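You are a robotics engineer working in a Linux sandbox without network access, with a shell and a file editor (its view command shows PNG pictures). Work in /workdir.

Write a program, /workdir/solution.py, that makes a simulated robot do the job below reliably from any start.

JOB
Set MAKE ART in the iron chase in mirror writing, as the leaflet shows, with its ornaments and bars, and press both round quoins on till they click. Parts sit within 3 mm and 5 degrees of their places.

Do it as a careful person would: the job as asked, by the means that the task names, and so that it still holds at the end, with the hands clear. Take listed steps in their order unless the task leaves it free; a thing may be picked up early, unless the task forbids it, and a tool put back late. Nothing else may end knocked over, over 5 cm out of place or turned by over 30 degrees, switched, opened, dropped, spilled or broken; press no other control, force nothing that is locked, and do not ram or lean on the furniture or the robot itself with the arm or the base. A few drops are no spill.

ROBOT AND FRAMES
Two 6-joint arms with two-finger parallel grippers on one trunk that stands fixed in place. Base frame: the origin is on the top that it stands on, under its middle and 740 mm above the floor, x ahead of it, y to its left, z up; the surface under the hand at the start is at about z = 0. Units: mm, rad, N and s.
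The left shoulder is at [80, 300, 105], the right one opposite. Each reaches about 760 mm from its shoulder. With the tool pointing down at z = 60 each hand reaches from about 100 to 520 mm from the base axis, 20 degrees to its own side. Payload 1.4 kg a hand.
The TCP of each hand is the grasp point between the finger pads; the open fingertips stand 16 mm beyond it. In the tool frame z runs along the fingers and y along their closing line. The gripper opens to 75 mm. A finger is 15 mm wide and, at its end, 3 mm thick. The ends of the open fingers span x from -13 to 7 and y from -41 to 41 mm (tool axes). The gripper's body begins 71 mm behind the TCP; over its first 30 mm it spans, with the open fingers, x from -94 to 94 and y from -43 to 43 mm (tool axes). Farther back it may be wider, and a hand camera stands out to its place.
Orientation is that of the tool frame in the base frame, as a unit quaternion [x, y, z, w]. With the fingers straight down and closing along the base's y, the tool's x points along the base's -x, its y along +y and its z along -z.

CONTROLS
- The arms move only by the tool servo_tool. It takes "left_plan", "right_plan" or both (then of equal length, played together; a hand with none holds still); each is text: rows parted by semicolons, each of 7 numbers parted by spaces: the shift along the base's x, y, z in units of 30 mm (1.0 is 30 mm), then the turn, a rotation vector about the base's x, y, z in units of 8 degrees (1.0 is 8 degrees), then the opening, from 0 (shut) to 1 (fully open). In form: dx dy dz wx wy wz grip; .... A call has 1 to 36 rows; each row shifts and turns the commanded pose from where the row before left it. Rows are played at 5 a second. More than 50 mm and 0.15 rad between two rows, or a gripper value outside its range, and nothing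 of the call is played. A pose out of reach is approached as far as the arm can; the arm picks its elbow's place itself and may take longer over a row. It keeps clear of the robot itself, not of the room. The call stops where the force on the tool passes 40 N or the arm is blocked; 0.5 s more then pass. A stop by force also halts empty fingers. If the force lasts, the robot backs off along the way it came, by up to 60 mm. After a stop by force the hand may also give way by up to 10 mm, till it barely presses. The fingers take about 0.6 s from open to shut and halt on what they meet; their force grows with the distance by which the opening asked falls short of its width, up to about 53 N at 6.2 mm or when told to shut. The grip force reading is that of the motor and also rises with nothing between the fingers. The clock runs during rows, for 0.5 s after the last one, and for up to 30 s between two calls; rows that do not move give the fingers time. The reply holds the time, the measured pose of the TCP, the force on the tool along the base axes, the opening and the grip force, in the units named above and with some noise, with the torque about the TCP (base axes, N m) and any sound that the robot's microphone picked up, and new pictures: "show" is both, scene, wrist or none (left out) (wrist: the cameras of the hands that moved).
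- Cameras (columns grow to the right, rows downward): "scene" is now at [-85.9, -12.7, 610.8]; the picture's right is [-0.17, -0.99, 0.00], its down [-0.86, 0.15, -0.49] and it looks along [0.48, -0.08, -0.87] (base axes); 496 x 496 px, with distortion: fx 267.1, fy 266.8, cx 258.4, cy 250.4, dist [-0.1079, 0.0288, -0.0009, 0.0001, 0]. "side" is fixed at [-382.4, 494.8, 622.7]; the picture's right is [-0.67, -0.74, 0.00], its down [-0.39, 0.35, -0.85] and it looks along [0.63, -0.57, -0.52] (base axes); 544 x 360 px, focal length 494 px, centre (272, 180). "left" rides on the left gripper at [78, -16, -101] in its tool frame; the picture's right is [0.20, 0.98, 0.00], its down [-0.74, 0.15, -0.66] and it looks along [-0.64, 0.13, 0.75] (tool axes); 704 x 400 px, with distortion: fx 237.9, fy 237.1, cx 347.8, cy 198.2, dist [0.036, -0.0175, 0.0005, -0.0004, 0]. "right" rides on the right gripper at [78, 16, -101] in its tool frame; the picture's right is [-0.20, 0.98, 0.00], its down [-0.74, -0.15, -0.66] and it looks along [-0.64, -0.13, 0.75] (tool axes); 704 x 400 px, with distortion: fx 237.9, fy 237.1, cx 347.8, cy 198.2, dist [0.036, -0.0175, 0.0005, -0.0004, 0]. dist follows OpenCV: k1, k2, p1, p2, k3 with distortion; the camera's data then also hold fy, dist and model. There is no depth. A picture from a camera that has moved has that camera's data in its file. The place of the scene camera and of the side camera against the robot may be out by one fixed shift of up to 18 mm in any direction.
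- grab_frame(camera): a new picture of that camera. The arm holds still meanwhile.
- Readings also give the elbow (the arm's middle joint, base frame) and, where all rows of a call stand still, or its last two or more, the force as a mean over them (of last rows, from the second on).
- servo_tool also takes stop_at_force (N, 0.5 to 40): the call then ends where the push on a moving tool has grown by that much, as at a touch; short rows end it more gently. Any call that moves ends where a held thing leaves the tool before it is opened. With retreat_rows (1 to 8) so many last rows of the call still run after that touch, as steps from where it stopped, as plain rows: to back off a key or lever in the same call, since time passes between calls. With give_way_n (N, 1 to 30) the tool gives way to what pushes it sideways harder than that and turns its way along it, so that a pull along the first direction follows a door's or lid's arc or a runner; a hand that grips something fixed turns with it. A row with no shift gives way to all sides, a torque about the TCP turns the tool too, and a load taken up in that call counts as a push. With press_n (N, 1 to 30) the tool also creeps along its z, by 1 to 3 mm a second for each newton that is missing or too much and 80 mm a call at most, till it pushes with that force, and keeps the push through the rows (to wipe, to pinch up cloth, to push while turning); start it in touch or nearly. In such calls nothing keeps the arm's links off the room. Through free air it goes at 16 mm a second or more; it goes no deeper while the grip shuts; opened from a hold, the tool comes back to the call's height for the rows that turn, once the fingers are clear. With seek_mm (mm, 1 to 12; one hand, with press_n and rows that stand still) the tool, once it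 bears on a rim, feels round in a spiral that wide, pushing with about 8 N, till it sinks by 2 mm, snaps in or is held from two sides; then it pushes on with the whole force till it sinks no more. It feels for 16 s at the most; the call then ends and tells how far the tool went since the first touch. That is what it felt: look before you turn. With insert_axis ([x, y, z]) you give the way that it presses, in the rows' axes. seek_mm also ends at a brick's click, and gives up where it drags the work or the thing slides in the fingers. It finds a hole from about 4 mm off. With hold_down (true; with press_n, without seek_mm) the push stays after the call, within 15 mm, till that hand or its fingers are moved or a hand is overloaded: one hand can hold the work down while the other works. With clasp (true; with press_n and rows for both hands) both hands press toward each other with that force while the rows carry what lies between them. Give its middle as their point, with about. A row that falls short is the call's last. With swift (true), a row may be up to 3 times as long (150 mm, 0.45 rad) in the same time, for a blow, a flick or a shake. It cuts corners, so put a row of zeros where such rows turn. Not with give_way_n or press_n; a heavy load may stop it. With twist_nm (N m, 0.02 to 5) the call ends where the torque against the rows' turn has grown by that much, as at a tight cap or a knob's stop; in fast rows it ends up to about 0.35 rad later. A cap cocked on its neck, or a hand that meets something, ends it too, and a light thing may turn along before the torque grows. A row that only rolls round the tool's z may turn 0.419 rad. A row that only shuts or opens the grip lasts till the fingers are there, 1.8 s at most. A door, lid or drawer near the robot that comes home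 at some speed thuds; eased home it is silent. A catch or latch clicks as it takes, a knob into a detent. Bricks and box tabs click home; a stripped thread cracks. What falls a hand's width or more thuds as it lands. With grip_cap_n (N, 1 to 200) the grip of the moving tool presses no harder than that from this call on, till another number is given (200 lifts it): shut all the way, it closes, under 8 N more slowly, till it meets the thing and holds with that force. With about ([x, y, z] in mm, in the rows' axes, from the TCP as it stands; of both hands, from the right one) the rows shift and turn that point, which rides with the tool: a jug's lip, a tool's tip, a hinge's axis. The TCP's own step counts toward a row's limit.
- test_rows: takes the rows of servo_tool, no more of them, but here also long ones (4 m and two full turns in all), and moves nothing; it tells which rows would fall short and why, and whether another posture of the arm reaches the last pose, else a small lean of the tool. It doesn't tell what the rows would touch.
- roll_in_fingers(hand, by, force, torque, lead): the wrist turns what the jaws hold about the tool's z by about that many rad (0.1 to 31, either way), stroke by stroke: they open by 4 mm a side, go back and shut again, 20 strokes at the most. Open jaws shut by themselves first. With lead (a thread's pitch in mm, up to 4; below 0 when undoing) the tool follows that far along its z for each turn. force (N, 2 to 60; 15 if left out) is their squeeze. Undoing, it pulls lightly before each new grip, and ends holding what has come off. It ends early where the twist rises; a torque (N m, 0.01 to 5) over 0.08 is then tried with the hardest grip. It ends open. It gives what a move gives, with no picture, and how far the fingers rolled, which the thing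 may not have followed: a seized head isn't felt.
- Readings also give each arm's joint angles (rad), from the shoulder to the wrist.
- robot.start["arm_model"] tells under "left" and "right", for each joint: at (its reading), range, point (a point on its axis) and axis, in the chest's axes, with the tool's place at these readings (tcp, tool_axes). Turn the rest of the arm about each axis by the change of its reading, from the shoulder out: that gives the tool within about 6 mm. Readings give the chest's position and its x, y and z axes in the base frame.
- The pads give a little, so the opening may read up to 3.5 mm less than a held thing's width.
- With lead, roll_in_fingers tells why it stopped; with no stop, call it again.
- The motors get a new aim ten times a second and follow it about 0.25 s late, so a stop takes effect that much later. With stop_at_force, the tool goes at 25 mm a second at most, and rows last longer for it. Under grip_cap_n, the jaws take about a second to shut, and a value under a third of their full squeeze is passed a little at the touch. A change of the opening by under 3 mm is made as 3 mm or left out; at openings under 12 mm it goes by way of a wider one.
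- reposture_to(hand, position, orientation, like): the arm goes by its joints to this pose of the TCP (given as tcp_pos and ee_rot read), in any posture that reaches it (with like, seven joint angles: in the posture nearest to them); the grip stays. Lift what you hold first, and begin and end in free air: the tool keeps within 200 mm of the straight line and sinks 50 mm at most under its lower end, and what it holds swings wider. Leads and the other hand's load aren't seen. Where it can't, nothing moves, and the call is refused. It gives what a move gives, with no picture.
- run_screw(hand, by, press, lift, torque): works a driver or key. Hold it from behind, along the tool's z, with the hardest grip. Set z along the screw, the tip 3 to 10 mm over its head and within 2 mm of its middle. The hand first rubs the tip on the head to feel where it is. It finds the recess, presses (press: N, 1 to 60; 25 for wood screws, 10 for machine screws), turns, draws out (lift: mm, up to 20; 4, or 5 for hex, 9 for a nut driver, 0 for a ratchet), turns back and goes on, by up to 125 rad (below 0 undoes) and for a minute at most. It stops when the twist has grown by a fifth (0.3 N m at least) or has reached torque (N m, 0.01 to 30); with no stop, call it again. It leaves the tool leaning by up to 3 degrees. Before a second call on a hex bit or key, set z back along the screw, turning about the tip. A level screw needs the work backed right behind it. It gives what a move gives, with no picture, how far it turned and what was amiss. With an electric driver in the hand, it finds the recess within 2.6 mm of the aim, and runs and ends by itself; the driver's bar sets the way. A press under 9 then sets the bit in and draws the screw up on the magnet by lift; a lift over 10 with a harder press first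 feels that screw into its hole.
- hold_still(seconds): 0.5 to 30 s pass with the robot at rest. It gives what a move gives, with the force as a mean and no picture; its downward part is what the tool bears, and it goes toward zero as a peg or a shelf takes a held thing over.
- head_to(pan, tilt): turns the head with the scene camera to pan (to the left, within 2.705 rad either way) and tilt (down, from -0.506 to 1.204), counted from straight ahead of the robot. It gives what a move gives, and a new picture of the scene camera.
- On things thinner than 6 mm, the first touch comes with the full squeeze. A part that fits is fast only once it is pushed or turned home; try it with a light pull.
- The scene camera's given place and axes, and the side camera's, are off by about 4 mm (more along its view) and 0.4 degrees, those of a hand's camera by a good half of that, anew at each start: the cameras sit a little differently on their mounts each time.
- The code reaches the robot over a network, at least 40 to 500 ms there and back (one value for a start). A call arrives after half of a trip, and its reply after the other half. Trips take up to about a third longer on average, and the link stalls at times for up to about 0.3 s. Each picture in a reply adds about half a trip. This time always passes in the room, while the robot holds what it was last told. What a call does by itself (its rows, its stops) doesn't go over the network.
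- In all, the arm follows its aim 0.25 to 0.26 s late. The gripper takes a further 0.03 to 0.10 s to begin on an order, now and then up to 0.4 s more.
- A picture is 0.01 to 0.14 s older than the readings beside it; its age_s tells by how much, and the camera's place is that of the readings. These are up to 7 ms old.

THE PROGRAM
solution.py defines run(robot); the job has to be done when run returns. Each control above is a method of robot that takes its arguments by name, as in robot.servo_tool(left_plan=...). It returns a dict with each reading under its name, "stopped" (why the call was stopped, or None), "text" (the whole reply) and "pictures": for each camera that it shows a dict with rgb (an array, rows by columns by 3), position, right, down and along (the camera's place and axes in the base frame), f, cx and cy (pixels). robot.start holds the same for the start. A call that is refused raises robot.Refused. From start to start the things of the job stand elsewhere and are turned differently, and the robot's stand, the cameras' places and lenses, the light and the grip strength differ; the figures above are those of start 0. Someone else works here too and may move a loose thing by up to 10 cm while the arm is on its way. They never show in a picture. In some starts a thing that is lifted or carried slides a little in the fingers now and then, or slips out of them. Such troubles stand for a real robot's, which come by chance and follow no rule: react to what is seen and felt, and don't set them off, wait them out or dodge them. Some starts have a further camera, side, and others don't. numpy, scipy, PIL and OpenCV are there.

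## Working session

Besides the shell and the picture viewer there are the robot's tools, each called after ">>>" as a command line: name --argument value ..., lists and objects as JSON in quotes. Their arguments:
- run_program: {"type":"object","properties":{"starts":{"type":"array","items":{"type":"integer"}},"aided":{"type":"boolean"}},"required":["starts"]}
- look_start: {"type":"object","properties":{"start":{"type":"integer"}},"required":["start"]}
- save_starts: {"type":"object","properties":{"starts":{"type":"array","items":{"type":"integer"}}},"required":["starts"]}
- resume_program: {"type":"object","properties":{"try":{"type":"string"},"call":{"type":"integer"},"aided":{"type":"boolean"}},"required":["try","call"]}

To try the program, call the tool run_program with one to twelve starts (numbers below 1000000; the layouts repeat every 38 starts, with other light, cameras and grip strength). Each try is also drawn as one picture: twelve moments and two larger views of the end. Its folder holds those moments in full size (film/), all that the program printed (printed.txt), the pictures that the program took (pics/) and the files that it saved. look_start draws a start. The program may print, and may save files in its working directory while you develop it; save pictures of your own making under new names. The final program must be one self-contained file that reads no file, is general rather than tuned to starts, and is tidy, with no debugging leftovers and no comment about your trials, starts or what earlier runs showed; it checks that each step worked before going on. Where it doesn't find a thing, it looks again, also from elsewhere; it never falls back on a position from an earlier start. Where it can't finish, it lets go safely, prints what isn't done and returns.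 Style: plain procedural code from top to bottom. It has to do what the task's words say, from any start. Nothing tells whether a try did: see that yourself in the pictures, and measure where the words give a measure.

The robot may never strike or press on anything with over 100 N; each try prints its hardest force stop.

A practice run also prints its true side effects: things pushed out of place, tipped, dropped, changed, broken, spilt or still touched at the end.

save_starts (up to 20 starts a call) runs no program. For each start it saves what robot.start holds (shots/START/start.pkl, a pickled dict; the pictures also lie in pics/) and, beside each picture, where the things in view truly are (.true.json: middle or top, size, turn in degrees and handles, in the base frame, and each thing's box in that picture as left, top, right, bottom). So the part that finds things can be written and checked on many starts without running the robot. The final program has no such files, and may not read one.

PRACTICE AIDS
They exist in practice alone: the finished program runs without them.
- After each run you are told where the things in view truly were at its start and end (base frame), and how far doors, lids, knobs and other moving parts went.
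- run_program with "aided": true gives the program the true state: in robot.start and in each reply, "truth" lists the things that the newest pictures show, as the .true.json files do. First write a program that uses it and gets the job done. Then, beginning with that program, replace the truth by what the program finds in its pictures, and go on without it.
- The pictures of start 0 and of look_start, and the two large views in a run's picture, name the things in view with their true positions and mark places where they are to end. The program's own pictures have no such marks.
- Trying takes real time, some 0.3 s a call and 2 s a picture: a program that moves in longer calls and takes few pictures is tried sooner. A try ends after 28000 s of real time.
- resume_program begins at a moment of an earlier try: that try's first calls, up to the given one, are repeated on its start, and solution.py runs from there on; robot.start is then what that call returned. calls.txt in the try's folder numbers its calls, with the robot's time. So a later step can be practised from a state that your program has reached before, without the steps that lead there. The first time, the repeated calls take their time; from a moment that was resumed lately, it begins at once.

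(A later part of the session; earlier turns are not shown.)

```bash
cd /workdir; cat src/80_plan.py src/85_work.py
```

```text
# ---------------------------------------------------------------- choosing grips

HOVER = 34.   # how far over a grip or a place the hand stops to look
TIP_HEIGHT = {'long bar': 3.5, 'side bar': 3.5, 'quoin': 8.}   # of the fingertips over a part's underside; blocks: 7
SHUT = finger_points(0)
LEANS = (0, 8, 16, 24, 32, 40, -10, -20, -30, -38)   # the hand's tilt, in degrees
QUARTER_TURNS = ((48, -38), (40, -38), (48, -30), (-38, 48), (-38, 40), (-30, 48))


def grips_for(kind, leans=LEANS, sides=(0,)):
    """Ways to hold a part with the hand tilted by those degrees. pose is the tool's pose in the part's frame."""
    grips, count = [], 16 if kind == 'quoin' else 4 if kind in GLYPHS else 2
    for yaw, lean, side in product(np.arange(count) * 2 * np.pi / count, np.radians(leans), np.radians(sides)):
        length, width = SIZE[kind][:2] if abs(np.cos(yaw)) > .5 else SIZE[kind][1::-1]
        places = (0, -22, 22, -34, 34, -46, 46) if length > 50 else (0,)
        if kind in GLYPHS and abs(lean) > .5:
            places = (0, np.sign(lean) * (8 - length / 2), np.sign(lean) * (4 - length / 2))
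        for along in places:
            pose = flat(0, 0, yaw) @ tool((along, 0, 0), 0, lean, side) @ shift(1.5, 0, -8)
            pose = raised(pose, TIP_HEIGHT.get(kind, 7.) - apply(pose, SHUT)[:, 2].min())
            pose = raised(pose, max(0, 2.5 - apply(pose, finger_points(width + 14))[:, 2].min()) if side else 0)
            cost = (lean / .3) ** 2 * (1 if lean > 0 else 2) + (3.5 * along / length) ** 2 + (side / .1) ** 2
            grips.append(Record(pose=pose, width=width, cost=cost))
    return grips


def toppled_grips(kind, lie, leans):
    """Ways to hold a part that lies so, with the hand tilted by a first angle where it takes the part and by a
    second where it lays it down. laid is the part's pose then; only grips that turn it toward upright count."""
    grips, count = [], 16 if kind == 'quoin' and lie[2, 2] < -.7 else 4
    for yaw, (first, second) in product(np.arange(count) * 2 * np.pi / count, np.radians(leans)):
        laid = lie if first == second else grounded(kind, rot([0, first - second, 0]) @ rot([0, 0, -yaw]) @ lie[:3, :3])
        pose = inv(lie) @ tool(middle_of(kind, lie), yaw, first) @ shift(1.5, 0, -8)
        for T in (lie, laid):
            pose = inv(T) @ raised(T @ pose, max(0, 3.5 - apply(T @ pose, SHUT)[:, 2].min()))
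        cost = (first / .5) ** 2 if first == second else 5 * (np.pi / 2 - abs(first - second)) + (first < 0)
        if first == second or laid[2, 2] > lie[2, 2] + .5:
            grips.append(Record(pose=pose, width=SIZE[kind][np.abs(pose[:3, 1]).argmax()], laid=laid,
                                cost=cost + middle_of(kind, laid)[2] / 10))
    return grips


def turns_of(kind):
    """The turns about the upright that leave a part as it was."""
    count = 16 if kind == 'quoin' else 2 if kind in HALF_TURN_ALIKE else 1
    return [flat(0, 0, 2 * np.pi * k / count) for k in range(count)]


def strain(job, arm, poses):
    """A cost for working at each pose: nothing with room in all joints and all round and far from earlier
    trouble, and infinite out of reach."""
    poses, offsets = np.array(poses), job.belief[arm.slots]
    joints, hovering = ik(arm.hand, poses), raised(poses, HOVER)
    room = np.minimum(joint_room(joints - offsets), joint_room(ik(arm.hand, hovering) - offsets))
    hovering[:, :2, 3] += 16 * np.c_[np.cos(joints[:, 0]), np.sin(joints[:, 0])]
    leeway, foot = np.minimum(room, joint_room(ik(arm.hand, hovering) - offsets)), foot_room(arm.hand, poses)
    wrist = wrist_room(job, arm.hand, poses)
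    cost = sum(weight * np.maximum(0, 1 - share) ** 2
               for weight, share in ((3, leeway / .3), (10, foot / 18), (10, wrist / 40)))
    for q in arm.troubles:
        apart = ((joints - q) ** 2).sum(1)
        cost += 6 * np.exp(-apart / .06) + 6 * np.exp(-apart / .0002)
    return np.where((room > .05) & (foot > -20) & (wrist > 8), cost, np.inf)


def can_work_at(job, arm, goal, force=3., stir=6.):
    """Whether the hand has a route to a pose, and the robot lets it stir there and bear down with a force."""
    q = ik(arm.hand, goal)
    around = [ik(arm.hand, shift(*(stir * np.array(way))) @ goal)
              for way in ((1, 0, -.8), (0, 1, -.8), (-1, 0, -.8), (0, -1, -.8))]
    pressing = q + lead_for(arm.hand, q, (0, 0, 0), (0, 0, -force))
    if find_route(job, arm, raised(goal, HOVER), [q, *around, pressing]) is None:
        trace('say', job, 'CANNOT work at', arm.hand, goal[:3, 3], q)  #D
        arm.troubles.append(q)
        return False
    return True


def room_on_way_down(pose, balls, boxes):
    return clearance([raised(pose, up) for up in (0, 6, 14, HOVER)], balls, boxes)


def opening_for(job, arm, part, grip, pose):
    """The widest useful opening with which the hand gets down to a part at that pose, or None."""
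    goal = pose @ grip.pose
    boxes = obstacles(job, arm, goal[:3, 3], part)
    for extra, need in ((20, 6), (14, 4), (9, 2), (6, 1)):
        balls = hand_balls(arm.hand, grip.width + extra)
        if lowest(goal, balls[balls[:, 3] > 0]) > 6 and room_on_way_down(goal, balls, boxes) > need:
            return grip.width + extra
    return None


def drop_for(job, arm, part, in_hand, width, seat):
    """Where to set a part down, short of its seat, so that it and the fingers have room. Gives seat and room."""
    goal = job.chase @ seat @ inv(in_hand)
    boxes, hand = obstacles(job, arm, goal[:3, 3], part), hand_balls(arm.hand, width + 3)
    if part.kind == 'quoin':
        return seat, room_on_way_down(goal, hand, boxes)
    balls = np.vstack([hand, part_balls(part.kind, in_hand)])
    boxes = [b for b in boxes if clearance([goal], balls, [b]) < 25]
    gaps = [(9.5, 11, 12.5) if axis == LENGTHWISE.get(part.kind) else (4, 5.5, 7, 8.5, 10, 12, 15) for axis in (0, 1)]
    offsets = np.array([(-x, -y, 0) for x in gaps[0] for y in gaps[1]])
    points = apply(goal, balls[:, :3]) + (offsets @ job.chase[:3, :3].T)[:, None]
    rooms = np.minimum(*[(distances(points + (0, 0, up), boxes) - balls[:, 3]).min(1) for up in (0, 9)])
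    best = np.argmax(np.minimum(rooms, 4.5) + offsets.sum(1) / 10)
    return shift(*offsets[best]) @ seat, rooms[best]


def ways_to_pick(job, part, grips):
    """Those of the grips with which the arms can take a part from where it lies, cheapest first."""
    ways, pose = [], pose_of(job, part)
    for arm in job.arms.values():
        for number, cost in enumerate(strain(job, arm, [pose @ grip.pose for grip in grips])):
            grip = grips[number]
            opening = opening_for(job, arm, part, grip, pose) if cost < np.inf else None
            if opening:
                ways.append(Record(arm=arm, grip=grip, number=number, opening=opening, seat=None, spot=None,
                                   cost=cost + grip.cost + (20 - opening + grip.width) ** 2 / 60
                                   + .3 * (arm.hand != job.hand)))
    return sorted(ways, key=lambda way: way.cost)


def ways_to_set(job, part, seat):
    """The grips with which the arms can set a part in its seat, cheapest first."""
    ways, grips, rooms = [], grips_for(part.kind), {}
    for arm in job.arms.values():
        for turn in turns_of(part.kind):
            for number, cost in enumerate(strain(job, arm, [job.chase @ seat @ turn @ grip.pose for grip in grips])):
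                grip = grips[number]
                key = arm.hand, np.rint(100 * turn @ grip.pose).astype(int).tobytes()
                if cost < np.inf and key not in rooms:
                    rooms[key] = drop_for(job, arm, part, inv(grip.pose), grip.width, seat @ turn)[1]
                if cost < np.inf and rooms[key] > 1:
                    ways.append(Record(arm=arm, grip=grip, number=number, seat=seat @ turn,
                                       cost=cost + max(0, 3 - rooms[key])))
    return sorted(ways, key=lambda way: way.cost + way.grip.cost)


def free_spots(job, part, lie):
    """Poses on the table with room round them for a part that lies so."""
    clear = cv2.erode(table_top(job).astype(np.uint8), np.ones((15, 15), np.uint8)) > 0
    points = GROUND[::3, ::3][(clear & job.bare)[::3, ::3]]
    points = points[(points[:, 0] > 100) & (points[:, 0] < 500) & (np.abs(points[:, 1]) < 480)]
    spots = np.array([flat(x, y, yaw) for x, y, _ in points for yaw in np.arange(12) * np.pi / 6]).reshape(-1, 4, 4)
    along = np.array([(k * (SIZE[part.kind][0] - 14) / 4, 0, 5, 1) for k in range(-2, 3)])
    points = np.einsum('pij,nj->pni', spots, along)[..., :3]
    return spots[distances(points, obstacles(job, without=part) + job.tins).min(1) > 48] @ lie


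def roomy(job, arm, part, goal, width):
    """Whether the hand has ample room to lay a part down at a pose of the tool, and to open there."""
    balls = np.vstack([hand_balls(arm.hand, width + extra) for extra in (0, 20)])
    boxes = obstacles(job, arm, goal[:3, 3], part)
    return lowest(goal, balls[balls[:, 3] > 0]) > 6 and room_on_way_down(goal, balls, boxes) > 8


def plan_relay(job, part, picks, sets, lie=np.eye(4)):
    """The cheapest way to lay a part on the table so that a second grip takes it further, or None."""
    spots = free_spots(job, part, lie)
    if not (len(spots) and picks and sets):
        return None
    picks, sets = picks[:16], sets[:16]
    first = np.array([way.cost + strain(job, way.arm, spots @ way.grip.pose) for way in picks])
    second = np.array([way.cost + way.grip.cost + strain(job, way.arm, spots @ way.grip.pose) for way in sets])
    carried = sum(np.linalg.norm(spots[:, :2, 3] - T[:2, 3], axis=1) for T in (pose_of(job, part), job.chase))
    costs = first.min(0) + second.min(0) + carried / 500
    for k in np.argsort(costs)[:min(200, np.isfinite(costs).sum())]:
        ways = picks[first[:, k].argmin()], sets[second[:, k].argmin()]
        if all(roomy(job, way.arm, part, spots[k] @ way.grip.pose, way.grip.width) for way in ways):
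            return Record(**dict(vars(ways[0]), spot=spots[k], cost=costs[k] + 2.5))
    return None


def plan_righting(job, part):
    """The cheapest way to give a toppled part a quarter turn toward upright, or else to lay it where it can get one."""
    grips = toppled_grips(part.kind, lie_of(part), QUARTER_TURNS)
    plans = [plan_relay(job, part, [way], [way], way.grip.laid) for way in ways_to_pick(job, part, grips)[:4]]
    plans = list(filter(None, plans))
    if not plans or min(plan.cost for plan in plans) > 12 and not part.relayed:
        picks = ways_to_pick(job, part, toppled_grips(part.kind, lie_of(part), np.c_[LEANS, LEANS]))
        turning = [Record(arm=arm, grip=grip, cost=3.) for grip in grips for arm in job.arms.values()]
        plans.append(plan_relay(job, part, picks, turning, lie_of(part)))
    return min(filter(None, plans), key=lambda plan: plan.cost, default=None)


def plan_for(job, part, seat):
    """The cheapest way to get a part to its seat, with one grip or by way of the table, or None.
    Grips that tilt far or sideways serve only to fetch a part that no other grip reaches."""
    if toppled(part):
        return plan_righting(job, part)
    picks, sets = ways_to_pick(job, part, grips_for(part.kind)), ways_to_set(job, part, seat)
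    unlike = sets[::len(turns_of(part.kind))]
    if not picks:
        picks = ways_to_pick(job, part, grips_for(part.kind, (0, 16, 32, 40, 48), (0, -9, 9, -17, 17)))
        return plan_relay(job, part, picks, unlike)
    taking = {(way.arm.hand, way.number): way for way in picks}
    plans = [Record(**dict(vars(pick), seat=way.seat, cost=pick.cost + way.cost))
             for way in sets for pick in [taking.get((way.arm.hand, way.number))] if pick]
    if not plans or min(plan.cost for plan in plans) > 3.5 and not part.relayed:
        plans.append(plan_relay(job, part, picks, unlike))
    return min(filter(None, plans), key=lambda plan: plan.cost, default=None)


def pushing_poses(part, axis):
    """Costs and poses of the shut fingers against a part, for a push along the chase's x (0) or y (1)."""
    way, size = np.eye(3)[axis], np.array(SIZE[part.kind], float)
    own = int(abs(part.seat[axis, 1]) > .7)
    inward = np.sign(part.seat[axis, own]) * np.eye(3)[own]
    top, broad, options = FLOOR + size[2], size[1 - own], []
    for yaw, cost in ((90, 0), (-90, 0), (180, .5), (120, 1), (-120, 1), (150, 1.5), (-150, 1.5), (65, 2), (-65, 2)):
        for lean in (0, .15, .3, .45, -.2):
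            for side in (0, .15, -.15, .3, -.3):
                pose = tool((0, 0, 0), axis * np.pi / 2 + np.radians(yaw), lean, side)
                pose = raised(pose, top - 11 - apply(pose, SHUT)[:, 2].min())
                points = apply(pose, SHUT)
                front = (points @ way)[points[:, 2] < top + .5].max()
                tip = points[points[:, 2] < top - 8]
                if front - (tip @ way).max() > 3.5:
                    continue
                touch = tip.mean(0) * (1 - way) * (1, 1, 0) + front * way
                for along in (0, 17, -17, 27, -27) if broad > 50 else (0, 3, -3, 6, -6):
                    face = apply(part.seat, np.eye(3)[1 - own] * along - inward * size[own] / 2) * (1, 1, 0)
                    options.append((cost + (lean / .25) ** 2 + (side / .15) ** 2 + 5 * abs(along) / broad,
                                    shift(*(face - touch)) @ pose))
    return options


def plan_push(job, part, axis, gap):
    """An arm, a pose of its fingers against a part, and how far behind that they can come down; or None."""
    way, options, ranked = np.eye(3)[axis], pushing_poses(part, axis), []
    for arm in job.arms.values():
        costs = sum(strain(job, arm, [job.chase @ shift(*(way * by)) @ pose for _, pose in options])
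                    for by in (-5, gap + 6))
        around = hand_balls(arm.hand, 0), obstacles(job, arm, pose_of(job, part)[:3, 3], part)
        ranked += [(cost + more / 2 + 1.5 * (arm.hand != job.hand), arm, pose, around)
                   for (cost, pose), more in zip(options, costs) if more < np.inf]
    for back, need in ((5, 2.5), (3.5, 1.2), (2.5, .3)):
        for _, arm, pose, around in sorted(ranked, key=lambda option: option[0]):
            if clearance([job.chase @ shift(*(way * gap)) @ pose], *around) > .4 * need and \
                    room_on_way_down(job.chase @ shift(*(way * -back)) @ pose, *around) > need:
                return arm, pose, back
    return None


# ---------------------------------------------------------------- picking, placing and pushing

def seat_of(number):
    return flat(*PLACES[number][1:], FLOOR)


def go_over(job, arm, goal, height=HOVER):
    rise(job, arm)
    if not travel(job, arm, raised(goal, height)):
        arm.troubles.append(ik(arm.hand, goal))
        raise Setback('the %s hand did not get through' % arm.hand)


def let_go(job, arm, opening):
    """Opens the fingers, which also ends a push, and lifts the hand off."""
    part, arm.load = arm.load, None
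    part.held = False
    set_opening(job, arm, opening)
    rise(job, arm, 38)


def pick(job, part, plan):
    """Grips a part, lifts it and measures how it sits between the fingers."""
    arm, grip = use(job, plan.arm.hand), plan.grip
    arm.troubles.append(ik(arm.hand, part.pose @ grip.pose))
    rise(job, arm)
    set_opening(job, arm, plan.opening)
    go_over(job, arm, part.pose @ grip.pose)
    for within in (4., 2., 2.):
        before = part.pose
        view = look(job, arm)
        if not see_loose(job, view, part, within):
            lose(job, part, before)
        if part.pose[:3, 2] @ before[:3, 2] < 0:
            raise Setback('the %s lies the other way round' % part.kind)
        if part.kind == 'quoin':
            part.pose = part.pose @ flat(0, 0, yaw_of(inv(part.pose) @ before))
        goal = part.pose @ grip.pose
        if miss(job, arm, goal)[0] < 8:
            break
        settle(job, arm, raised(goal, HOVER), 3., 5.)
    if part.kind in GLYPHS and not toppled(part) and not in_chase(job, part.pose[:3, 3]):
        arm.levels.append(part.pose[:3, 3])
    note_parts(job, view, part)
    if not any(other is part for other in job.parts):
        raise Setback('the %s was misread' % part.kind)
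    if room_on_way_down(goal, balls_of(arm), obstacles(job, arm, goal[:3, 3], part)) < -1:
        raise Setback('something lies beside the %s' % part.kind)
    if settle(job, arm, above(arm, goal, 20), 1.5, 4.) or miss(job, arm, goal)[0] < 4:
        settle(job, arm, goal, 1.5)
    if np.abs(miss(job, arm, goal)).max() > 5:
        job.lost_at = part.pose[:3, 3]
        raise Setback('the fingers met something beside the %s' % part.kind)
    off = twist_between(goal, tool_pose(job, arm)) * (1, 0, 1, 0, 1, 0)
    part.in_hand, part.width = inv(nudged(grip.pose, off)), grip.width
    set_opening(job, arm, 0)
    if abs(arm.opening + 1.5 - grip.width) > 3.5:
        set_opening(job, arm, plan.opening)
        lose(job, part, part.pose, 'the fingers did not close on the %s')
    arm.load, part.held, arm.troubles = part, True, arm.troubles[:-1]
    rise(job, arm)
    see_held(job, look(job, arm), part)


def lay_down(job, arm, spot):
    """Lays what the hand holds on the table."""
    part, spot = arm.load, raised(spot, level_at(job, arm, spot[:3, 3]))
    go_over(job, arm, spot @ inv(part.in_hand))
    view = look(job, arm)
    see_held(job, view, part)
    note_parts(job, view)
    goal = spot @ inv(part.in_hand)
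    if clearance([goal], balls_of(arm), obstacles(job, arm)) < 1:
        arm.troubles.append(ik(arm.hand, goal))
        raise Setback('something lies where the %s was to go' % part.kind)
    settle(job, arm, above(arm, goal, 12), 3., 4.)
    creep(job, arm, raised(goal, -5))
    before, part.relayed = part.pose, True
    part.pose = at_rest(part.kind, tool_pose(job, arm) @ part.in_hand)
    let_go(job, arm, part.width + 16)
    if abs(part.pose[2, 2] - before[2, 2]) > .5:
        lose(job, part, part.pose, 'the %s was turned over and has to be read anew')


def put_aside(job, arm):
    """Lays what the hand holds on the nearest free spot of the table."""
    part, spots = arm.load, free_spots(job, arm.load, lie_of(arm.load))
    if len(spots):
        goals = spots @ inv(part.in_hand)
        costs = strain(job, arm, goals) + np.linalg.norm(goals[:, :3, 3] - tool_pose(job, arm)[:3, 3], axis=1) / 200
        for k in np.argsort(costs)[:min(200, np.isfinite(costs).sum())]:
            if roomy(job, arm, part, goals[k], part.width):
                return lay_down(job, arm, spots[k])
    raise GiveUp('there is no room to lay the %s down' % part.kind)


def aim_at(job, arm, seat):
    """Looks at the chase and at what the hand holds. Gives the tool's pose with the part at that seat."""
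    view = look(job, arm)
    keep_chase(job, view)
    see_held(job, view, arm.load)
    return job.chase @ seat @ inv(arm.load.in_hand)


def held_off(job, arm, seat):
    """Looks how far the held part is from a seat, along the chase's axes."""
    aim_at(job, arm, seat)
    off = (inv(job.chase) @ tool_pose(job, arm) @ arm.load.in_hand - seat)[:3, 3]
    trace('say', job, 'held off', arm.load.kind, off)  #D
    return off


def set_in(job, arm, seat):
    """Lowers a block or bar into the chase short of its seat, and slides it there as far as the fingers allow.
    A bar is not slid lengthwise, as its far end may be high enough to ride onto the wall."""
    part = arm.load
    drop, _ = drop_for(job, arm, part, part.in_hand, part.width, seat)
    go_over(job, arm, job.chase @ drop @ inv(part.in_hand))
    for _ in range(3):
        settle(job, arm, above(arm, aim_at(job, arm, drop), 25), 3., 4.)
        goal = aim_at(job, arm, drop)
        down = settle(job, arm, above(arm, goal, 25), 1., 5.) and settle(job, arm, above(arm, goal, 1), 2., 2.)
        if down and (part.kind in GLYPHS or held_off(job, arm, drop)[2] < 6):   # a bar can swivel onto a pin
            break
        rise(job, arm)
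    else:
        arm.troubles.append(ik(arm.hand, goal))
        raise Setback('the %s does not go down into the chase' % part.kind)
    short = (seat - drop)[:3, 3] * (np.arange(3) != LENGTHWISE.get(part.kind))
    balls, boxes = hand_balls(arm.hand, part.width + 3), obstacles(job, arm, goal[:3, 3])
    for way in np.array([(1, 1, 0), (1, 0, 0), (0, 1, 0), (0, 0, 0)]) * (short > 0):
        end = job.chase @ shift(*(way * (short + 2))) @ drop @ inv(part.in_hand)
        if clearance([end], balls, boxes) > .8:
            break
    for over, height in ((4, 1), (2, -3)) if way.any() else ((0, -3),):
        glide(job, arm, job.chase @ shift(*(way * (short + over) + (0, 0, height))) @ drop @ inv(part.in_hand), 4)
    trace('say', job, 'released', way, (inv(job.chase) @ tool_pose(job, arm) @ part.in_hand)[2] - (0, 0, 0, FLOOR))  #D
    part.seat = shift(*(way * short)) @ drop
    let_go(job, arm, part.width + 4)


def see_strayed(job, view, part):
    """Looks for a part of the form that has been shoved well off its seat. Tells whether it was there."""
    seat = part.seat
    others = [pose_of(job, other) for other in job.parts if other.kind == part.kind and other is not part]
    for kind, pose, _ in sightings(view):
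        taken = any(np.linalg.norm((other - pose)[:2, 3]) < 15 for other in others)
        if kind == part.kind and in_chase(job, pose[:3, 3]) and not taken:
            guesses = [levelled(inv(job.chase) @ pose, FLOOR) @ turn for turn in turns_of(kind)]
            part.seat = min(guesses, key=lambda guess: abs(yaw_of(inv(seat) @ guess)))
            if see_seated(job, view, part, 4.):
                return True
    part.seat = seat
    return False


def measure(job, part):
    """Measures a part in the chase. One that doesn't lie flat there is looked for anew."""
    arm, good_views = job.arms[job.hand], 0
    set_opening(job, arm, 75)
    for attempt, within in enumerate((2.5, 4., 6., 6.)):
        point = pose_of(job, part)[:3, 3]
        view = look_at(job, arm, point, height=70, turn=attempt - 2) if attempt or arm.parked else look(job, arm)
        if view is not None and see_chase(job, view):
            good_views += 1
            if see_seated(job, view, part, within) or attempt > 1 and see_strayed(job, view, part):
                return
        chase_may_have_moved(job, 3.)
    if good_views:
        job.fallen = part.kind
        lose(job, part, pose_of(job, part))
    job.chase_lost = True
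    raise Setback('lost sight of the chase')


def unseat(job, part):
    """Counts a part in the chase as loose again, so that it is picked up anew."""
    part.pose, part.seat, part.place, part.pushes = pose_of(job, part), None, None, []
    raise Setback('the %s is not in its place' % part.kind)


def push(job, part, axis, gap):
    """Pushes a part with the shut fingers along the chase's x (0) or y (1) till it bears.
    Tells whether there was room to try."""
    plan, way = plan_push(job, part, axis, gap), np.eye(3)[axis]
    if plan is None:
        return False
    arm, pose, back = plan
    behind = shift(*(way * -back)) @ pose
    rise(job, use(job, arm.hand))
    arm.asked = 0.
    arm.troubles.append(ik(arm.hand, job.chase @ behind))
    go_over(job, arm, job.chase @ behind, 26)
    keep_chase(job, look(job, arm))
    if settle(job, arm, above(arm, job.chase @ behind, 17), 1.2, 4.) and settle(job, arm, job.chase @ behind, 2.):
        glide(job, arm, job.chase @ shift(*(way * (gap + 2))) @ pose, 4)
        bear(job, arm, TIP, 2.5 * job.chase[:3, axis])
        glide(job, arm, job.chase @ shift(*(way * (gap - 1 - back))) @ pose)
        part.seat, part.pushes = shift(*(way * gap)) @ part.seat, part.pushes + [axis]
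        arm.troubles.pop()
    rise(job, arm, 38)
    chase_may_have_moved(job, 1.)
    return True


def offset_of(part):
    """How far a part is short of its place along the chase's x and y, and how far it is turned."""
    seat = seat_of(part.place)
    skew = wrap(yaw_of(inv(seat) @ part.seat), 2 * np.pi / len(turns_of(part.kind)))
    return seat[:2, 3] - part.seat[:2, 3], 0. if part.kind == 'quoin' else skew


def tighten(job, part):
    """Pushes a part till it lies against its neighbours. A bar is pushed at least once each way, first lengthwise.
    What little play can't be pushed out is left to the pushes on the parts that follow."""
    for attempt in range(8):
        measure(job, part)
        gaps, skew = offset_of(part)
        trace('say', job, 'gaps', part.kind, gaps, np.degrees(skew))  #D
        play = gaps + abs(skew) * np.abs(part.seat[1::-1, :2]) @ SIZE[part.kind][:2] / 4
        urge = play + 3 * (abs(skew) > .06)
        if part.kind in LENGTHWISE:
            urge += [(axis not in part.pushes) * (30 if axis == LENGTHWISE[part.kind] else 3) for axis in (0, 1)]
        axes = [axis for axis in np.argsort(-urge) if urge[axis] > min(1.1 + .3 * attempt, 2.2) and attempt < 7]
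        if not any(push(job, part, axis, max(0., gaps[axis])) for axis in axes):
            break
    if play.max() > 6 or gaps.min() < -3 or abs(skew) > .15:
        unseat(job, part)
    part.seat, part.done = seat_of(part.place) if play.max() < 2.2 else part.seat, True
```

```bash
cd /workdir; cat src/87_quoin.py src/88_fallen.py src/90_run.py
```

```text
# ---------------------------------------------------------------- locking the form

# Where a quoin is aimed, try by try: toward its bar and along it.
AIMS = ((0, 0), (0, 0), (-.9, 0), (.9, 0), (0, 1.3), (0, -1.3), (0, 0), (-1.6, 0), (1.4, 0), (-1, 1.8), (-1, -1.8),
        (0, 0))
ENTRY = PIN_TOP - FLOOR   # how high over its seat a quoin meets the pin


def line_up(job, arm, over):
    """Holds a quoin so that a turn of the shoulder alone takes it to a pose in the chase."""
    settle(job, arm, above(arm, aim_at(job, arm, over), 9), 3., 3.)
    for _ in range(4):
        slacken(job, arm)
        goal = aim_at(job, arm, over)
        for turns in range(4):
            here = true_joints(job, arm)
            if turns == 3 or np.abs(fine_joints(arm.hand, here, goal) - here)[WRIST[:2]].max() < .003:
                break
            creep(job, arm, goal, WRIST, ease_off=False)
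        if turns == 0:
            break
    return goal


def sight_error(job, arm, spot):
    """How far off the camera sees the held quoin, along the chase's axes. It judges the quoin's direction better than
    its distance, so the quoin is rested lightly on a spot of the wall, where its true height is known."""
    part = arm.load
    goal = job.chase @ spot @ inv(part.in_hand)
    room = room_on_way_down(raised(goal, 3), balls_of(arm), obstacles(job, arm, goal[:3, 3]))
    if room < 2 or strain(job, arm, [goal])[0] == np.inf or not can_work_at(job, arm, goal):
        return np.zeros(3)
    go_over(job, arm, goal)
    goal = line_up(job, arm, spot)
    creep(job, arm, raised(goal, -7), SHOULDER)
    aim_at(job, arm, spot)
    hand = inv(job.chase) @ tool_pose(job, arm)
    height = apply(hand @ part.in_hand, circle(0, 0, 0, 8, 16)[:, :3])[:, 2].min() - WALL_TOP
    ray = hand[:3, :3] @ (arm.mount - part.in_hand)[:3, 3]
    trace('say', job, 'gauge', height, (hand @ part.in_hand - spot)[:3, 3], ray * height / ray[2])  #D
    return ray / ray[2] * np.clip(height, -3.5, 2)


def press_held(job, arm, seat):
    """Presses the held quoin down harder and harder while it is seen to be on its pin.
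    Tells whether it is, and where it lies from its seat along the chase's axes."""
    for force, height in ((8, ENTRY - 2), (26, ENTRY - 4.5), (33, ENTRY - 4.5)):
        off = held_off(job, arm, seat)
        trace('say', job, 'quoin', force, off)  #D
        if not job.clicked and (off[2] > height or np.linalg.norm(off[:2]) > 4):
            return False, off
        if not job.clicked:
            bear(job, arm, arm.load.in_hand[:3, 3], (0, 0, -force))
        if job.clicked:
            break
    return True, off


def set_quoin(job, arm, seat):
    """Lowers a quoin, now here and now there, till it goes onto its pin, and presses it on."""
    part, job.clicked, drift = arm.load, False, np.zeros(2)
    bar, to_bar = ('side bar', np.eye(2)) if seat[0, 3] < -50 else ('long bar', np.eye(2)[::-1])
    seems = shift(*sight_error(job, arm, shift(*(-20 * to_bar[0]), WALL_TOP - FLOOR) @ seat)) @ seat
    go_over(job, arm, job.chase @ seat @ inv(part.in_hand))
    for aim in AIMS @ to_bar:
        trace('say', job, 'peck', aim, drift)  #D
        goal = line_up(job, arm, shift(*(aim - drift), ENTRY) @ seems)
        creep(job, arm, raised(goal, -3), SHOULDER)
        if held_off(job, arm, seems)[2] < ENTRY + 2:   # else it rests on the bar, which a harder push would roll over
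            creep(job, arm, raised(goal, -ENTRY - 3), SHOULDER)
        on_pin, off = press_held(job, arm, seems)
        if on_pin:
            let_go(job, arm, part.width + 10)
            part.seat, part.done = seat, job.clicked
            return
        if np.linalg.norm(off[:2] - aim) < 3.5:
            drift = np.clip(drift + .5 * (off[:2] - aim), -2, 2)
        creep(job, arm, raised(goal, 10), SHOULDER)
    beside = max((other for other in job.parts if other.kind == bar and other.done), key=lambda other: other.place)
    beside.done, beside.pushes = False, [LENGTHWISE[bar]]
    arm.troubles.append(ik(arm.hand, goal))
    raise Setback('the quoin does not go onto its pin')


def press_quoin(job, part):
    """Presses with the shut fingers on top of a quoin that hasn't clicked yet."""
    measure(job, part)
    if np.linalg.norm(offset_of(part)[0]) > 4:
        unseat(job, part)
    job.clicked, part.seat = False, seat_of(part.place)
    top = apply(job.chase @ part.seat, (0, 0, SIZE['quoin'][2]))
    ways = [(3 * lean ** 2 + .1 * (arm.hand != job.hand) + strain(job, arm, [pose])[0], arm, pose)
            for arm in job.arms.values() for lean in (0, .2, .4, -.2) for yaw in np.arange(12) * np.pi / 6
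            for pose in [tool(top, yaw, lean) @ shift(-2, 0, -16)]]
    for _, arm, pose in sorted(ways, key=lambda way: way[0])[:20]:
        rise(job, use(job, arm.hand))
        arm.asked = 0.
        if can_work_at(job, arm, pose, 45):
            break
    over = inv(job.chase) @ pose
    arm.troubles.append(ik(arm.hand, pose))
    go_over(job, arm, pose, 20)
    keep_chase(job, look(job, arm))
    settle(job, arm, above(arm, job.chase @ over, 12), 1.5)
    creep(job, arm, job.chase @ raised(over, -4))
    for force in (33, 45):
        if not job.clicked:
            bear(job, arm, (2, 0, 16), (0, 0, -force))
    rise(job, arm)
    part.done = job.clicked
    if not part.done:
        raise Setback('the quoin does not click')


# ---------------------------------------------------------------- a part that has fallen onto something

def colour_of(kind):
    return 'block' if kind in GLYPHS else kind


def stray_colour(job, view, kind):
    """For each pixel, the share of the picture round it that has a kind's colour where no known part would."""
    telling, glyphs = view.free.copy(), np.zeros_like(view.free)
    for part in job.parts:
        pose, (x, y, z) = inv(view.pose) @ pose_of(job, part), np.array(SIZE[part.kind]) * (.5, .5, 1) + 3
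        hull = apply(pose, corners(x, y, z) + corners(x, y, -3))
        if colour_of(part.kind) == colour_of(kind) and hull[:, 2].min() > 20:
            cv2.fillConvexPoly(telling, cv2.convexHull(np.int32(pixels(view, hull) + .5)), 0)
            if part.done and part.kind in GLYPHS:
                shapes = [apply(pose, [(*p, GLYPH_TOP) for p in shape]) for shape in GLYPHS[part.kind]]
                cv2.fillPoly(glyphs, [np.int32(pixels(view, shape) + .5) for shape in shapes], 1)
    telling |= cv2.erode(glyphs, TOUCH, iterations=2) & view.free
    sort_colours(view)
    shown, tested = [cv2.GaussianBlur(np.float32(mask), (0, 0), 3 if kind in LENGTHWISE else 6)
                     for mask in (view.colours[colour_of(kind)] * telling, telling)]
    return (shown + .006) / (tested + .02)


def read_fallen(views, kind, near, known):
    """The middle and turn of a block that shows its glyph about a point, at a height where two views agree; or None."""
    pairs = []
    for level in (0, FLOOR, WALL_TOP, FLOOR + SIZE['long bar'][2], FLOOR + GLYPH_TOP):
        reads = [read_block(view, np.r_[near[:2], level]) for view in views]
        pairs += combinations([pose for found, pose, merit in reads
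                               if found == kind and merit > .75 and distances(middle_of(kind, pose), known) > 5], 2)
    apart = [np.linalg.norm((a - b)[:2, 3]) for a, b in pairs]
    if not pairs or min(apart) > 4:
        return None
    a, b = pairs[np.argmin(apart)]
    return middle_of(kind, (a + b) / 2), yaw_of(a)


def find_fallen(job, arm, kind, near):
    """Looks from several sides for a part that lies on or against something near a point.
    Gives its middle and the turn of its length, or None."""
    steps = np.arange(-135, 136, 3.)
    grid = np.stack(np.meshgrid(steps + near[0], steps + near[1], np.arange(6, 52, 3.), indexing='ij'), -1)
    shares, views = [], []
    for turn in (-1.3, 0, 1.3):
        view = look_at(job, arm, near * (1, 1, 0), height=110, turn=turn, ahead=.5)
        if view is not None:
            see_chase(job, view)
            uv = pixels(view, apply(inv(view.pose), grid)).reshape(len(steps), -1, 2)
            shares.append(sample(stray_colour(job, view, kind), uv).reshape(grid.shape[:3]))
            views.append(view)
    trace('fallen', job, kind, near, [(view, None) for view in views])  #D
    if len(views) < 2:
        return None
    known = chase_boxes(job.chase)[:4] + [part_box(part.kind, pose_of(job, part)) for part in job.parts]
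    room = distances(grid, known)
    excess = (np.mean(shares, 0) - .5) * (room > 2) * (distances(grid, job.furniture) > 20)
    blobs, count = label(excess > 0)
    blobs = [blob for blob in (blobs == k for k in range(1, count + 1)) if 40 < blob.sum() and room[blob].min() < 8]
    if not blobs:
        return None
    blob = max(blobs, key=lambda blob: excess[blob].sum())
    points, weights = grid[blob], excess[blob] ** 2
    middle, axes = np.average(points, 0, weights), np.linalg.eigh(np.cov(points[:, :2].T, aweights=weights))[1]
    trace('say', job, 'FALLEN', kind, middle, blob.sum(), excess[blob].max(), room[blob].min())  #D
    return kind in GLYPHS and read_fallen(views, kind, middle, known) or (middle, np.arctan2(*axes[::-1, 1]))


def rough_grip(job, arm, kind, middle, turn):
    """An opening and a pose in which the fingers can close on a middle, as low as other things let them; or None."""
    opening, count = (40, 2) if kind in LENGTHWISE else (75 if kind in GLYPHS else 55, 12)
    balls = np.vstack([hand_balls(arm.hand, width) for width in np.linspace(10, opening, 6)])
    boxes, ways = obstacles(job, arm, middle), []
    for yaw, lean in product(turn + np.arange(count) * 2 * np.pi / count, (0, .25, .5, -.25)):
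        pose = tool(middle, yaw, lean) @ shift(1.5, 0, -8)
        for up in range(-4, 13, 2):
            if lowest(raised(pose, up), balls) > 7 and clearance([raised(pose, up)], balls, boxes) > 2.5:
                cost = up / 2 + (lean / .3) ** 2 + 2 * abs(np.sin(2 * (yaw - turn)))
                ways.append((cost + strain(job, arm, [raised(pose, up)])[0], raised(pose, up)))
                break
    for cost, goal in sorted(ways, key=lambda way: way[0])[:8]:
        if cost < np.inf and can_work_at(job, arm, goal, 1):
            return opening, goal
    return None


def fish_out(job, kind, near):
    """Takes hold of a part that has fallen near a point, if it lies on or against something.
    How it lies there can't be measured, so the fingers open wide and close on its middle."""
    for _ in range(4):
        arm = job.arms[job.hand]
        set_opening(job, arm, 75)
        found = find_fallen(job, arm, kind, near)
        if found is None:
            return
        near, grip = found[0], rough_grip(job, arm, kind, *found)
        if grip is None:
            use(job, other_hand(arm.hand))
            continue
        (opening, goal), job.unsure = grip, True
        trace('say', job, 'ROUGH', goal[:3, 3], np.degrees(yaw_of(goal @ frame(DOWN))))  #D
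        set_opening(job, arm, opening)
        go_over(job, arm, goal, 45)
        if settle(job, arm, above(arm, goal, 25), 2., 4.) and settle(job, arm, goal, 2.5):
            set_opening(job, arm, 0)
            if arm.opening > 8:
                part = new_part(kind, flat(*near[:2], yaw_of(goal @ frame(DOWN)), near[2] - .7 * SIZE[kind][2]))
                part.in_hand, part.width, part.held = inv(goal) @ part.pose, arm.opening + 1.5, True
                arm.load, job.parts = part, job.parts + [part]
                return rise(job, arm, 55)
        arm.troubles.append(ik(arm.hand, goal))
        rise(job, arm, 60)


# ---------------------------------------------------------------- the job

def get_bearings(job):
    """Folds the arms in, finds the leaflet and the chase, and learns the arms' errors."""
    if job.furniture: return  #D
    if not find_leaflet(job, [scene_view(job, job.robot.start)]):
        for arm in job.arms.values():
            glide(job, arm, folded(arm, arm.q[0]), 20)
        survey(job, find_leaflet)
    for arm in job.arms.values():
        park(job, arm)
        find_mount(job, arm)
    views = survey(job, lambda job, views: find_chase(job, views) and find_leaflet(job, views))
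    sights = [(view, job.chase) for view in views]
    for hand in sorted(HANDS, key=lambda hand: -np.linalg.norm(BASE[hand] - job.chase[:3, 3])):
        sights += calibrate(job, hand)
    signs = [pin_signs(view, chase) for view, chase in sights]
    trace('say', job, 'pins', np.array(signs), 'belief', job.belief[:12] * 1e3, job.belief[12:])  #D
    if sum(signs) < 0:
        job.belief[CHASE] += (0, 0, np.pi)
        job.chase = job.chase @ flat(0, 0, np.pi)
    for view in views:
        view.pose = camera_pose(view, job.belief)
    find_leaflet(job, views)


def choose(job, number):
    """The part for a place, with the cheapest plan for it that the robot allows."""
    kind = PLACES[number][0]
    for stir in [6.] * 10 + [3.] * 10 + [1.] * 10:
        plans = [(part, plan_for(job, part, seat_of(number))) for part in loose_parts(job, kind)]
        if not any(plan for _, plan in plans):
            break
        part, plan = min(((part, plan) for part, plan in plans if plan), key=lambda pair: pair[1].cost)
        arm, end = use(job, plan.arm.hand), job.chase @ plan.seat if plan.spot is None else plan.spot
        force = 33 if kind == 'quoin' and plan.spot is None else 3
        rise(job, arm)
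        if can_work_at(job, arm, part.pose @ plan.grip.pose, 1, stir) and \
                can_work_at(job, arm, end @ plan.grip.pose, force, stir):
            return part, plan
    job.fallen = kind
    if loose_parts(job, kind):
        job.unsure = True   # a part that was left short of its place may be in the way
        lose(job, loose_parts(job, kind)[0], loose_parts(job, kind)[0].pose, 'found no way to take the %s')
    job.lost_at, job.vain_searches = job.chase[:3, 3], job.vain_searches + 1
    job.lost_kinds.add(kind)
    raise (Setback if job.vain_searches < 4 else GiveUp)('no %s is to be seen' % kind)


def fetch(job, number):
    """Takes a part to the place with that number, or on the table to where a second grip can."""
    kind = PLACES[number][0]
    for turn in (0, .9, -.9):
        if not loose_parts(job, kind):
            search_table(job, turn)
    part, plan = choose(job, number)
    trace('say', job, 'PLAN', kind, plan.arm.hand, plan.grip.cost, plan.grip.width, plan.opening, plan.cost, None if plan.spot is None else plan.spot[:2, 3])  #D
    pick(job, part, plan)
    if plan.spot is not None:
        lay_down(job, plan.arm, plan.spot)
    else:
        (set_quoin if kind == 'quoin' else set_in)(job, plan.arm, plan.seat)
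        part.place = number


def check_form(job):
    """Looks at the form from several sides. A part that is off its place counts as not done."""
    arm, seated = job.arms[job.hand], [part for part in job.parts if part.done and part.kind != 'quoin']
    offsets = {part.place: [] for part in seated}
    set_opening(job, arm, 75)
    for x, y, turn in ((-20, 20, -.8), (20, 20, .8), (-40, 0, .8), (40, 0, -.8)):
        view = look_at(job, arm, apply(job.chase, (x, y, 0)), height=95, turn=turn, ahead=.5)
        chase_may_have_moved(job, 3.)
        if view is not None and see_chase(job, view):
            for part in seated:
                there = see_seated(job, view, part, 1.5)
                if there is not None:
                    offsets[part.place].append(np.hstack(offset_of(part)) if there else np.full(3, np.inf))
                part.seat = seat_of(part.place)
    for part in seated:
        if len(offsets[part.place]) > 1:
            x, y, skew = np.percentile(np.abs(offsets[part.place]), 50, axis=0, method='lower')
            trace('say', job, 'check', part.kind, len(offsets[part.place]), np.array([x, y, np.degrees(skew)]))  #D
            part.done = np.hypot(x, y) < 2.7 and skew < .08


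def recover(job):
    """Frees the hand and looks where the trouble was, and at the form if that may have been disturbed."""
    job.unsure |= in_chase(job, tool_pose(job, job.arms[job.hand])[:3, 3])
    rise(job, job.arms[job.hand])
    if job.chase_lost:
        find_chase_again(job)
    if job.fallen is not None:
        kind, job.fallen = job.fallen, None
        fish_out(job, kind, job.lost_at)
    arm = job.arms[job.hand]
    if arm.load is not None:
        part = arm.load
        put_aside(job, arm)
        lose(job, part, part.pose, 'the %s was laid aside and has to be read anew')
    set_opening(job, arm, 75)
    if job.lost_at is not None:
        view, job.lost_at = look_at(job, arm, job.lost_at), None
        if view is not None:
            note_parts(job, view)
    if job.unsure and any(part.done for part in job.parts):
        check_form(job)
    job.unsure = False


def open_places(job):
    filled = [part.place for part in job.parts if part.done]
    return [number for number in range(len(PLACES)) if number not in filled]


def next_step(job):
    """Works on the first open place in the leaflet's order. Of several parts that lie short of their places the
    last comes first, as it pushes the others along."""
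    number, placed = open_places(job)[0], {part.place: part for part in job.parts}
    trace('state', job, number, PLACES[number][0])  #D
    short = list(takewhile(bool, map(placed.get, open_places(job))))
    if not short:
        fetch(job, number)
    elif short[-1].kind == 'quoin':
        press_quoin(job, short[-1])
    else:
        tighten(job, short[-1])


def set_form(job):
    """Fills the places and checks the form; after a setback it looks anew and goes on."""
    setbacks, shaken = 0, False
    for _ in range(10 * len(PLACES)):
        try:
            (recover if shaken else next_step)(job)
            shaken = False
            if not open_places(job):
                check_form(job)
                setbacks += 8
        except (Setback, job.robot.Refused) as trouble:
            print('Trying again:', trouble)
            trace('say', job, 'SETBACK', trouble)  #D
            setbacks, shaken = setbacks + 1, True
        if not open_places(job):
            return
        if setbacks > 24:
            break
    raise GiveUp('too many setbacks')


def stand_back(job):
    """Lays down what is still held, and takes the hands away."""
    for arm in sorted(job.arms.values(), key=lambda arm: arm.hand != job.hand):
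        for step in (put_aside, park) if arm.load is not None else (park,):
            try:
                step(job, arm)
            except (Setback, GiveUp, job.robot.Refused) as trouble:
                print('While clearing the hands:', trouble)
                if arm.load is not None:
                    glide(job, arm, raised(tool_pose(job, arm), -lowest(tool_pose(job, arm), balls_of(arm))))
                    let_go(job, arm, arm.load.width + 10)


def new_job(robot):
    return Record(robot=robot, arms={hand: new_arm(hand, robot.start) for hand in HANDS}, hand='left',
                  belief=np.zeros(21), doubt=np.diag(FIRST_DOUBT ** 2), chase=np.eye(4), parts=[], furniture=[],
                  tins=[], bare=np.zeros(GROUND.shape[:2], bool), lost_at=None, lost_kinds=set(), chase_lost=False,
                  fallen=None, unsure=False, vain_searches=0, clicked=False)


def run(robot):
    robot = Spy(robot)  #D
    job = new_job(robot)
    job = resumed(job)  #D
    try:
        get_bearings(job)
        set_form(job)
    except (GiveUp, robot.Refused) as trouble:
        print('Stopped:', trouble)
    trace('state', job, 'end')  #D
    stand_back(job)
    for number in open_places(job):
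        print('Not done: the %s of place %d' % (PLACES[number][0], number + 1))
    if not open_places(job):
        print('The form is set and both quoins have clicked.')
    trace('end', job)  #D
```

```bash
cd /workdir; cat dev/sum.py; cat dev/hooks.py | head -150; grep -h " check " runs/051_*/trace.txt | head -20
```

```text
import re,glob,sys,collections
for d in sorted(glob.glob(f'/workdir/runs/{sys.argv[1]}_*'),key=lambda d:int(d.split('start')[1])):
    try: t=open(d+'/trace.txt').read()
    except OSError: print(d.split('_')[-1],open(d+'/printed.txt').read()[-300:]);continue
    last=re.findall(r'^\[(\d+) (\d+)s\]',t,re.M)[-1]
    sb=collections.Counter(re.findall(r'SETBACK (.*)',t))
    pecks=[s.count('] peck') for s in t.split('PLAN quoin')[1:]]
    j=re.findall(r'JUDGE (.*)',t)
    print(d.split('_')[-1],last,'picks',t.count('PLAN'),'pecks',pecks,'barred',t.count('BARRED'),'cannot',t.count('CANNOT'),'blocked',t.count('BLOCKED'),'uns',t.count('UNSETTLED'),'stops',len(re.findall('stopped in|out of reach',t)),'thud',t.count('thud'),dict(sb),j[0][:200] if j else '')

import pickle, time
np.set_printoptions(suppress=True, linewidth=220, precision=2)
DEV = Record(truths=[], data=[], log=open('trace.txt', 'w'), calls=0, pics=0, views=[], last=None, truth=None, t0=time.time(), t=0)
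def say(*a):
    print('[%d %.0fs]' % (DEV.calls, DEV.t), *[round(x, 2) if isinstance(x, float) else x for x in a], file=DEV.log); DEV.log.flush()
class Spy:
    def __init__(self, robot): self.r = robot; self.start = robot.start; self.Refused = robot.Refused
    def __getattr__(self, name):
        def call(**k):
            reply = getattr(self.r, name)(**k); DEV.calls += 1; DEV.t = reply.get('t', DEV.t); DEV.last = reply
            DEV.pics += len(reply.get('pictures') or {})
            if reply.get('truth'): DEV.truth = reply['truth']; DEV.truths.append((DEV.calls, DEV.pics, reply['truth']))
            extra = [l for l in reply['text'].split('\n') if not l.startswith(('t:', 'taken', 'stops so far', 'left_', 'right_', 'chest', 'head pan', 'left joints allow', 'right joints allow'))]
            if extra: say('TEXT', name, extra)
            return reply
        return call
def trace(what, job, *a):
    if what == 'send':
        arm, r = a; h = arm.hand
        DEV.data.append((h, arm.q, arm.aim, r.get(h + '_mean force'), r[h + '_wrist_force'], r[h + '_ft_torque'], DEV.calls))
        say('  send', h, tool_pose(job, arm)[:3, 3], 'lag', (1e3 * (arm.aim - arm.q)).round(0), 'F', r.get(h + '_mean force'), 'open', r[h + '_opening'], r[h + '_grip_force'])
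    elif what == 'settle': say(' settle', *a[1:])
    elif what == 'travel': say(' travel', a[0].hand, a[1], a[2], len(a[3]))
    elif what == 'look':
        a[1].call = DEV.pics; say(' look #%d' % DEV.pics, a[0].hand if a[0] else 'scene')
    elif what == 'fit':
        view, kind, fit, doubt = a
        say(' fit', kind, 'share', fit.share, fit.count, 'd', fit.twist * [1, 1, 1, 1e3, 1e3, 1e3], 'sd', np.sqrt(np.diag(fit.doubt)) * [1, 1, 1, 1e3, 1e3, 1e3], 'at', fit.pose[:3, 3], np.degrees(yaw_of(fit.pose)))
        DEV.views.append(dict(call=view.call, kind=kind, K=view.K, dist=view.dist, cam=view.pose, pose=fit.pose, share=fit.share, hand=view.arm.hand if view.arm else 'scene'))
    elif what == 'state':
        pickle.dump({k: v for k, v in vars(job).items() if k != 'robot'}, open('state_%04d.pkl' % DEV.calls, 'wb')); say('STATE', *a)
        pickle.dump(DEV.truths, open('truths.pkl', 'wb'))
        pickle.dump(DEV.views, open('views.pkl', 'wb')); open('npics.txt', 'w').write(str(DEV.pics)); pickle.dump(DEV.data, open('data.pkl', 'wb'))
    elif what == 'end':
        if DEV.truth: judge(job)
        open('npics.txt', 'w').write(str(DEV.pics)); pickle.dump(DEV.truths, open('truths.pkl', 'wb'))
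    else: say(*a)
def judge(job):
    T = job.robot.head_to(pan=0., tilt=1.1)['truth']
    C = next((true_pose(t) for t in T if t['name'] == 'iron chase'), None)
    if C is None: return say('JUDGE no chase')
    C = flat(*C[:2, 3], yaw_of(C) + np.pi * (abs(wrap(yaw_of(C) - yaw_of(job.chase))) > 1.5))
    worst, out = 0, []
    for k, place in enumerate(PLACES):
        c = [(np.linalg.norm((inv(C) @ true_pose(t))[:2, 3] - place[1:3]), i) for i, t in enumerate(T) if NAMES.get(t['name']) == place[0]]
        if not c: out.append(place[0] + ' unseen'); continue
        d, i = min(c); t = T[i]; P = inv(C) @ true_pose(t)
        yaw = 0 if place[0] == 'quoin' else np.degrees(wrap(yaw_of(P) - place[3], np.pi if place[0] in HALF_TURN_ALIKE else 2 * np.pi))
        worst = max(worst, d)
        if d > 2.3 or abs(yaw) > 3 or t['tilt'] or t['foot_top_z'][0] != 5: out.append('%s %s yaw %.0f tilt %s z %s' % (place[0], P[:2, 3] - place[1:3], yaw, t['tilt'], t['foot_top_z']))
    say('JUDGE worst', worst, out)
NAMES = {'letter %s block' % k.lower(): k for k in 'MAKERT'}
NAMES.update({'diamond ornament block': 'diamond', 'tree ornament block': 'tree', 'long spacing bar': 'long bar', 'side bar': 'side bar', 'round quoin': 'quoin'})
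def true_pose(t): return flat(t['centre'][0], t['centre'][1], np.radians(t['yaw']))
def load_job(robot, path, more=0):
    job = new_job(robot); vars(job).update(pickle.load(open(path, 'rb'))); DEV.calls = int(path[-8:-4]) + more
    return job
[808 1342s] check M 4 [0.05 0.15 0.13]
[808 1342s] check long bar 2 [0.04 1.26 0.17]
[808 1342s] check A 4 [0.14 0.06 0.09]
[808 1342s] check T 4 [0.08 0.2  0.08]
[808 1342s] check E 4 [0.46 0.13 0.3 ]
[808 1342s] check side bar 4 [0.56 0.13 0.02]
[808 1342s] check K 4 [0.18 0.16 0.2 ]
[808 1342s] check diamond 3 [0.24 0.22 0.19]
[808 1342s] check long bar 4 [0.02 0.19 0.02]
[808 1342s] check A 4 [0.31 0.11 0.1 ]
[808 1342s] check tree 4 [0.34 0.12 0.16]
[808 1342s] check R 4 [0.28 0.09 0.15]
[1004 1596s] check long bar 4 [0.42 0.21 0.04]
[1004 1596s] check side bar 4 [0.32 0.1  0.92]
[1004 1596s] check E 4 [0.16 0.26 0.18]
[1004 1596s] check M 4 [0.16 0.39 0.21]
[1004 1596s] check A 4 [0.15 0.25 0.1 ]
[1004 1596s] check diamond 3 [0.24 0.15 0.35]
[1004 1596s] check K 4 [0.21 0.08 0.22]
[1004 1596s] check T 4 [0.22 0.04 0.18]
```

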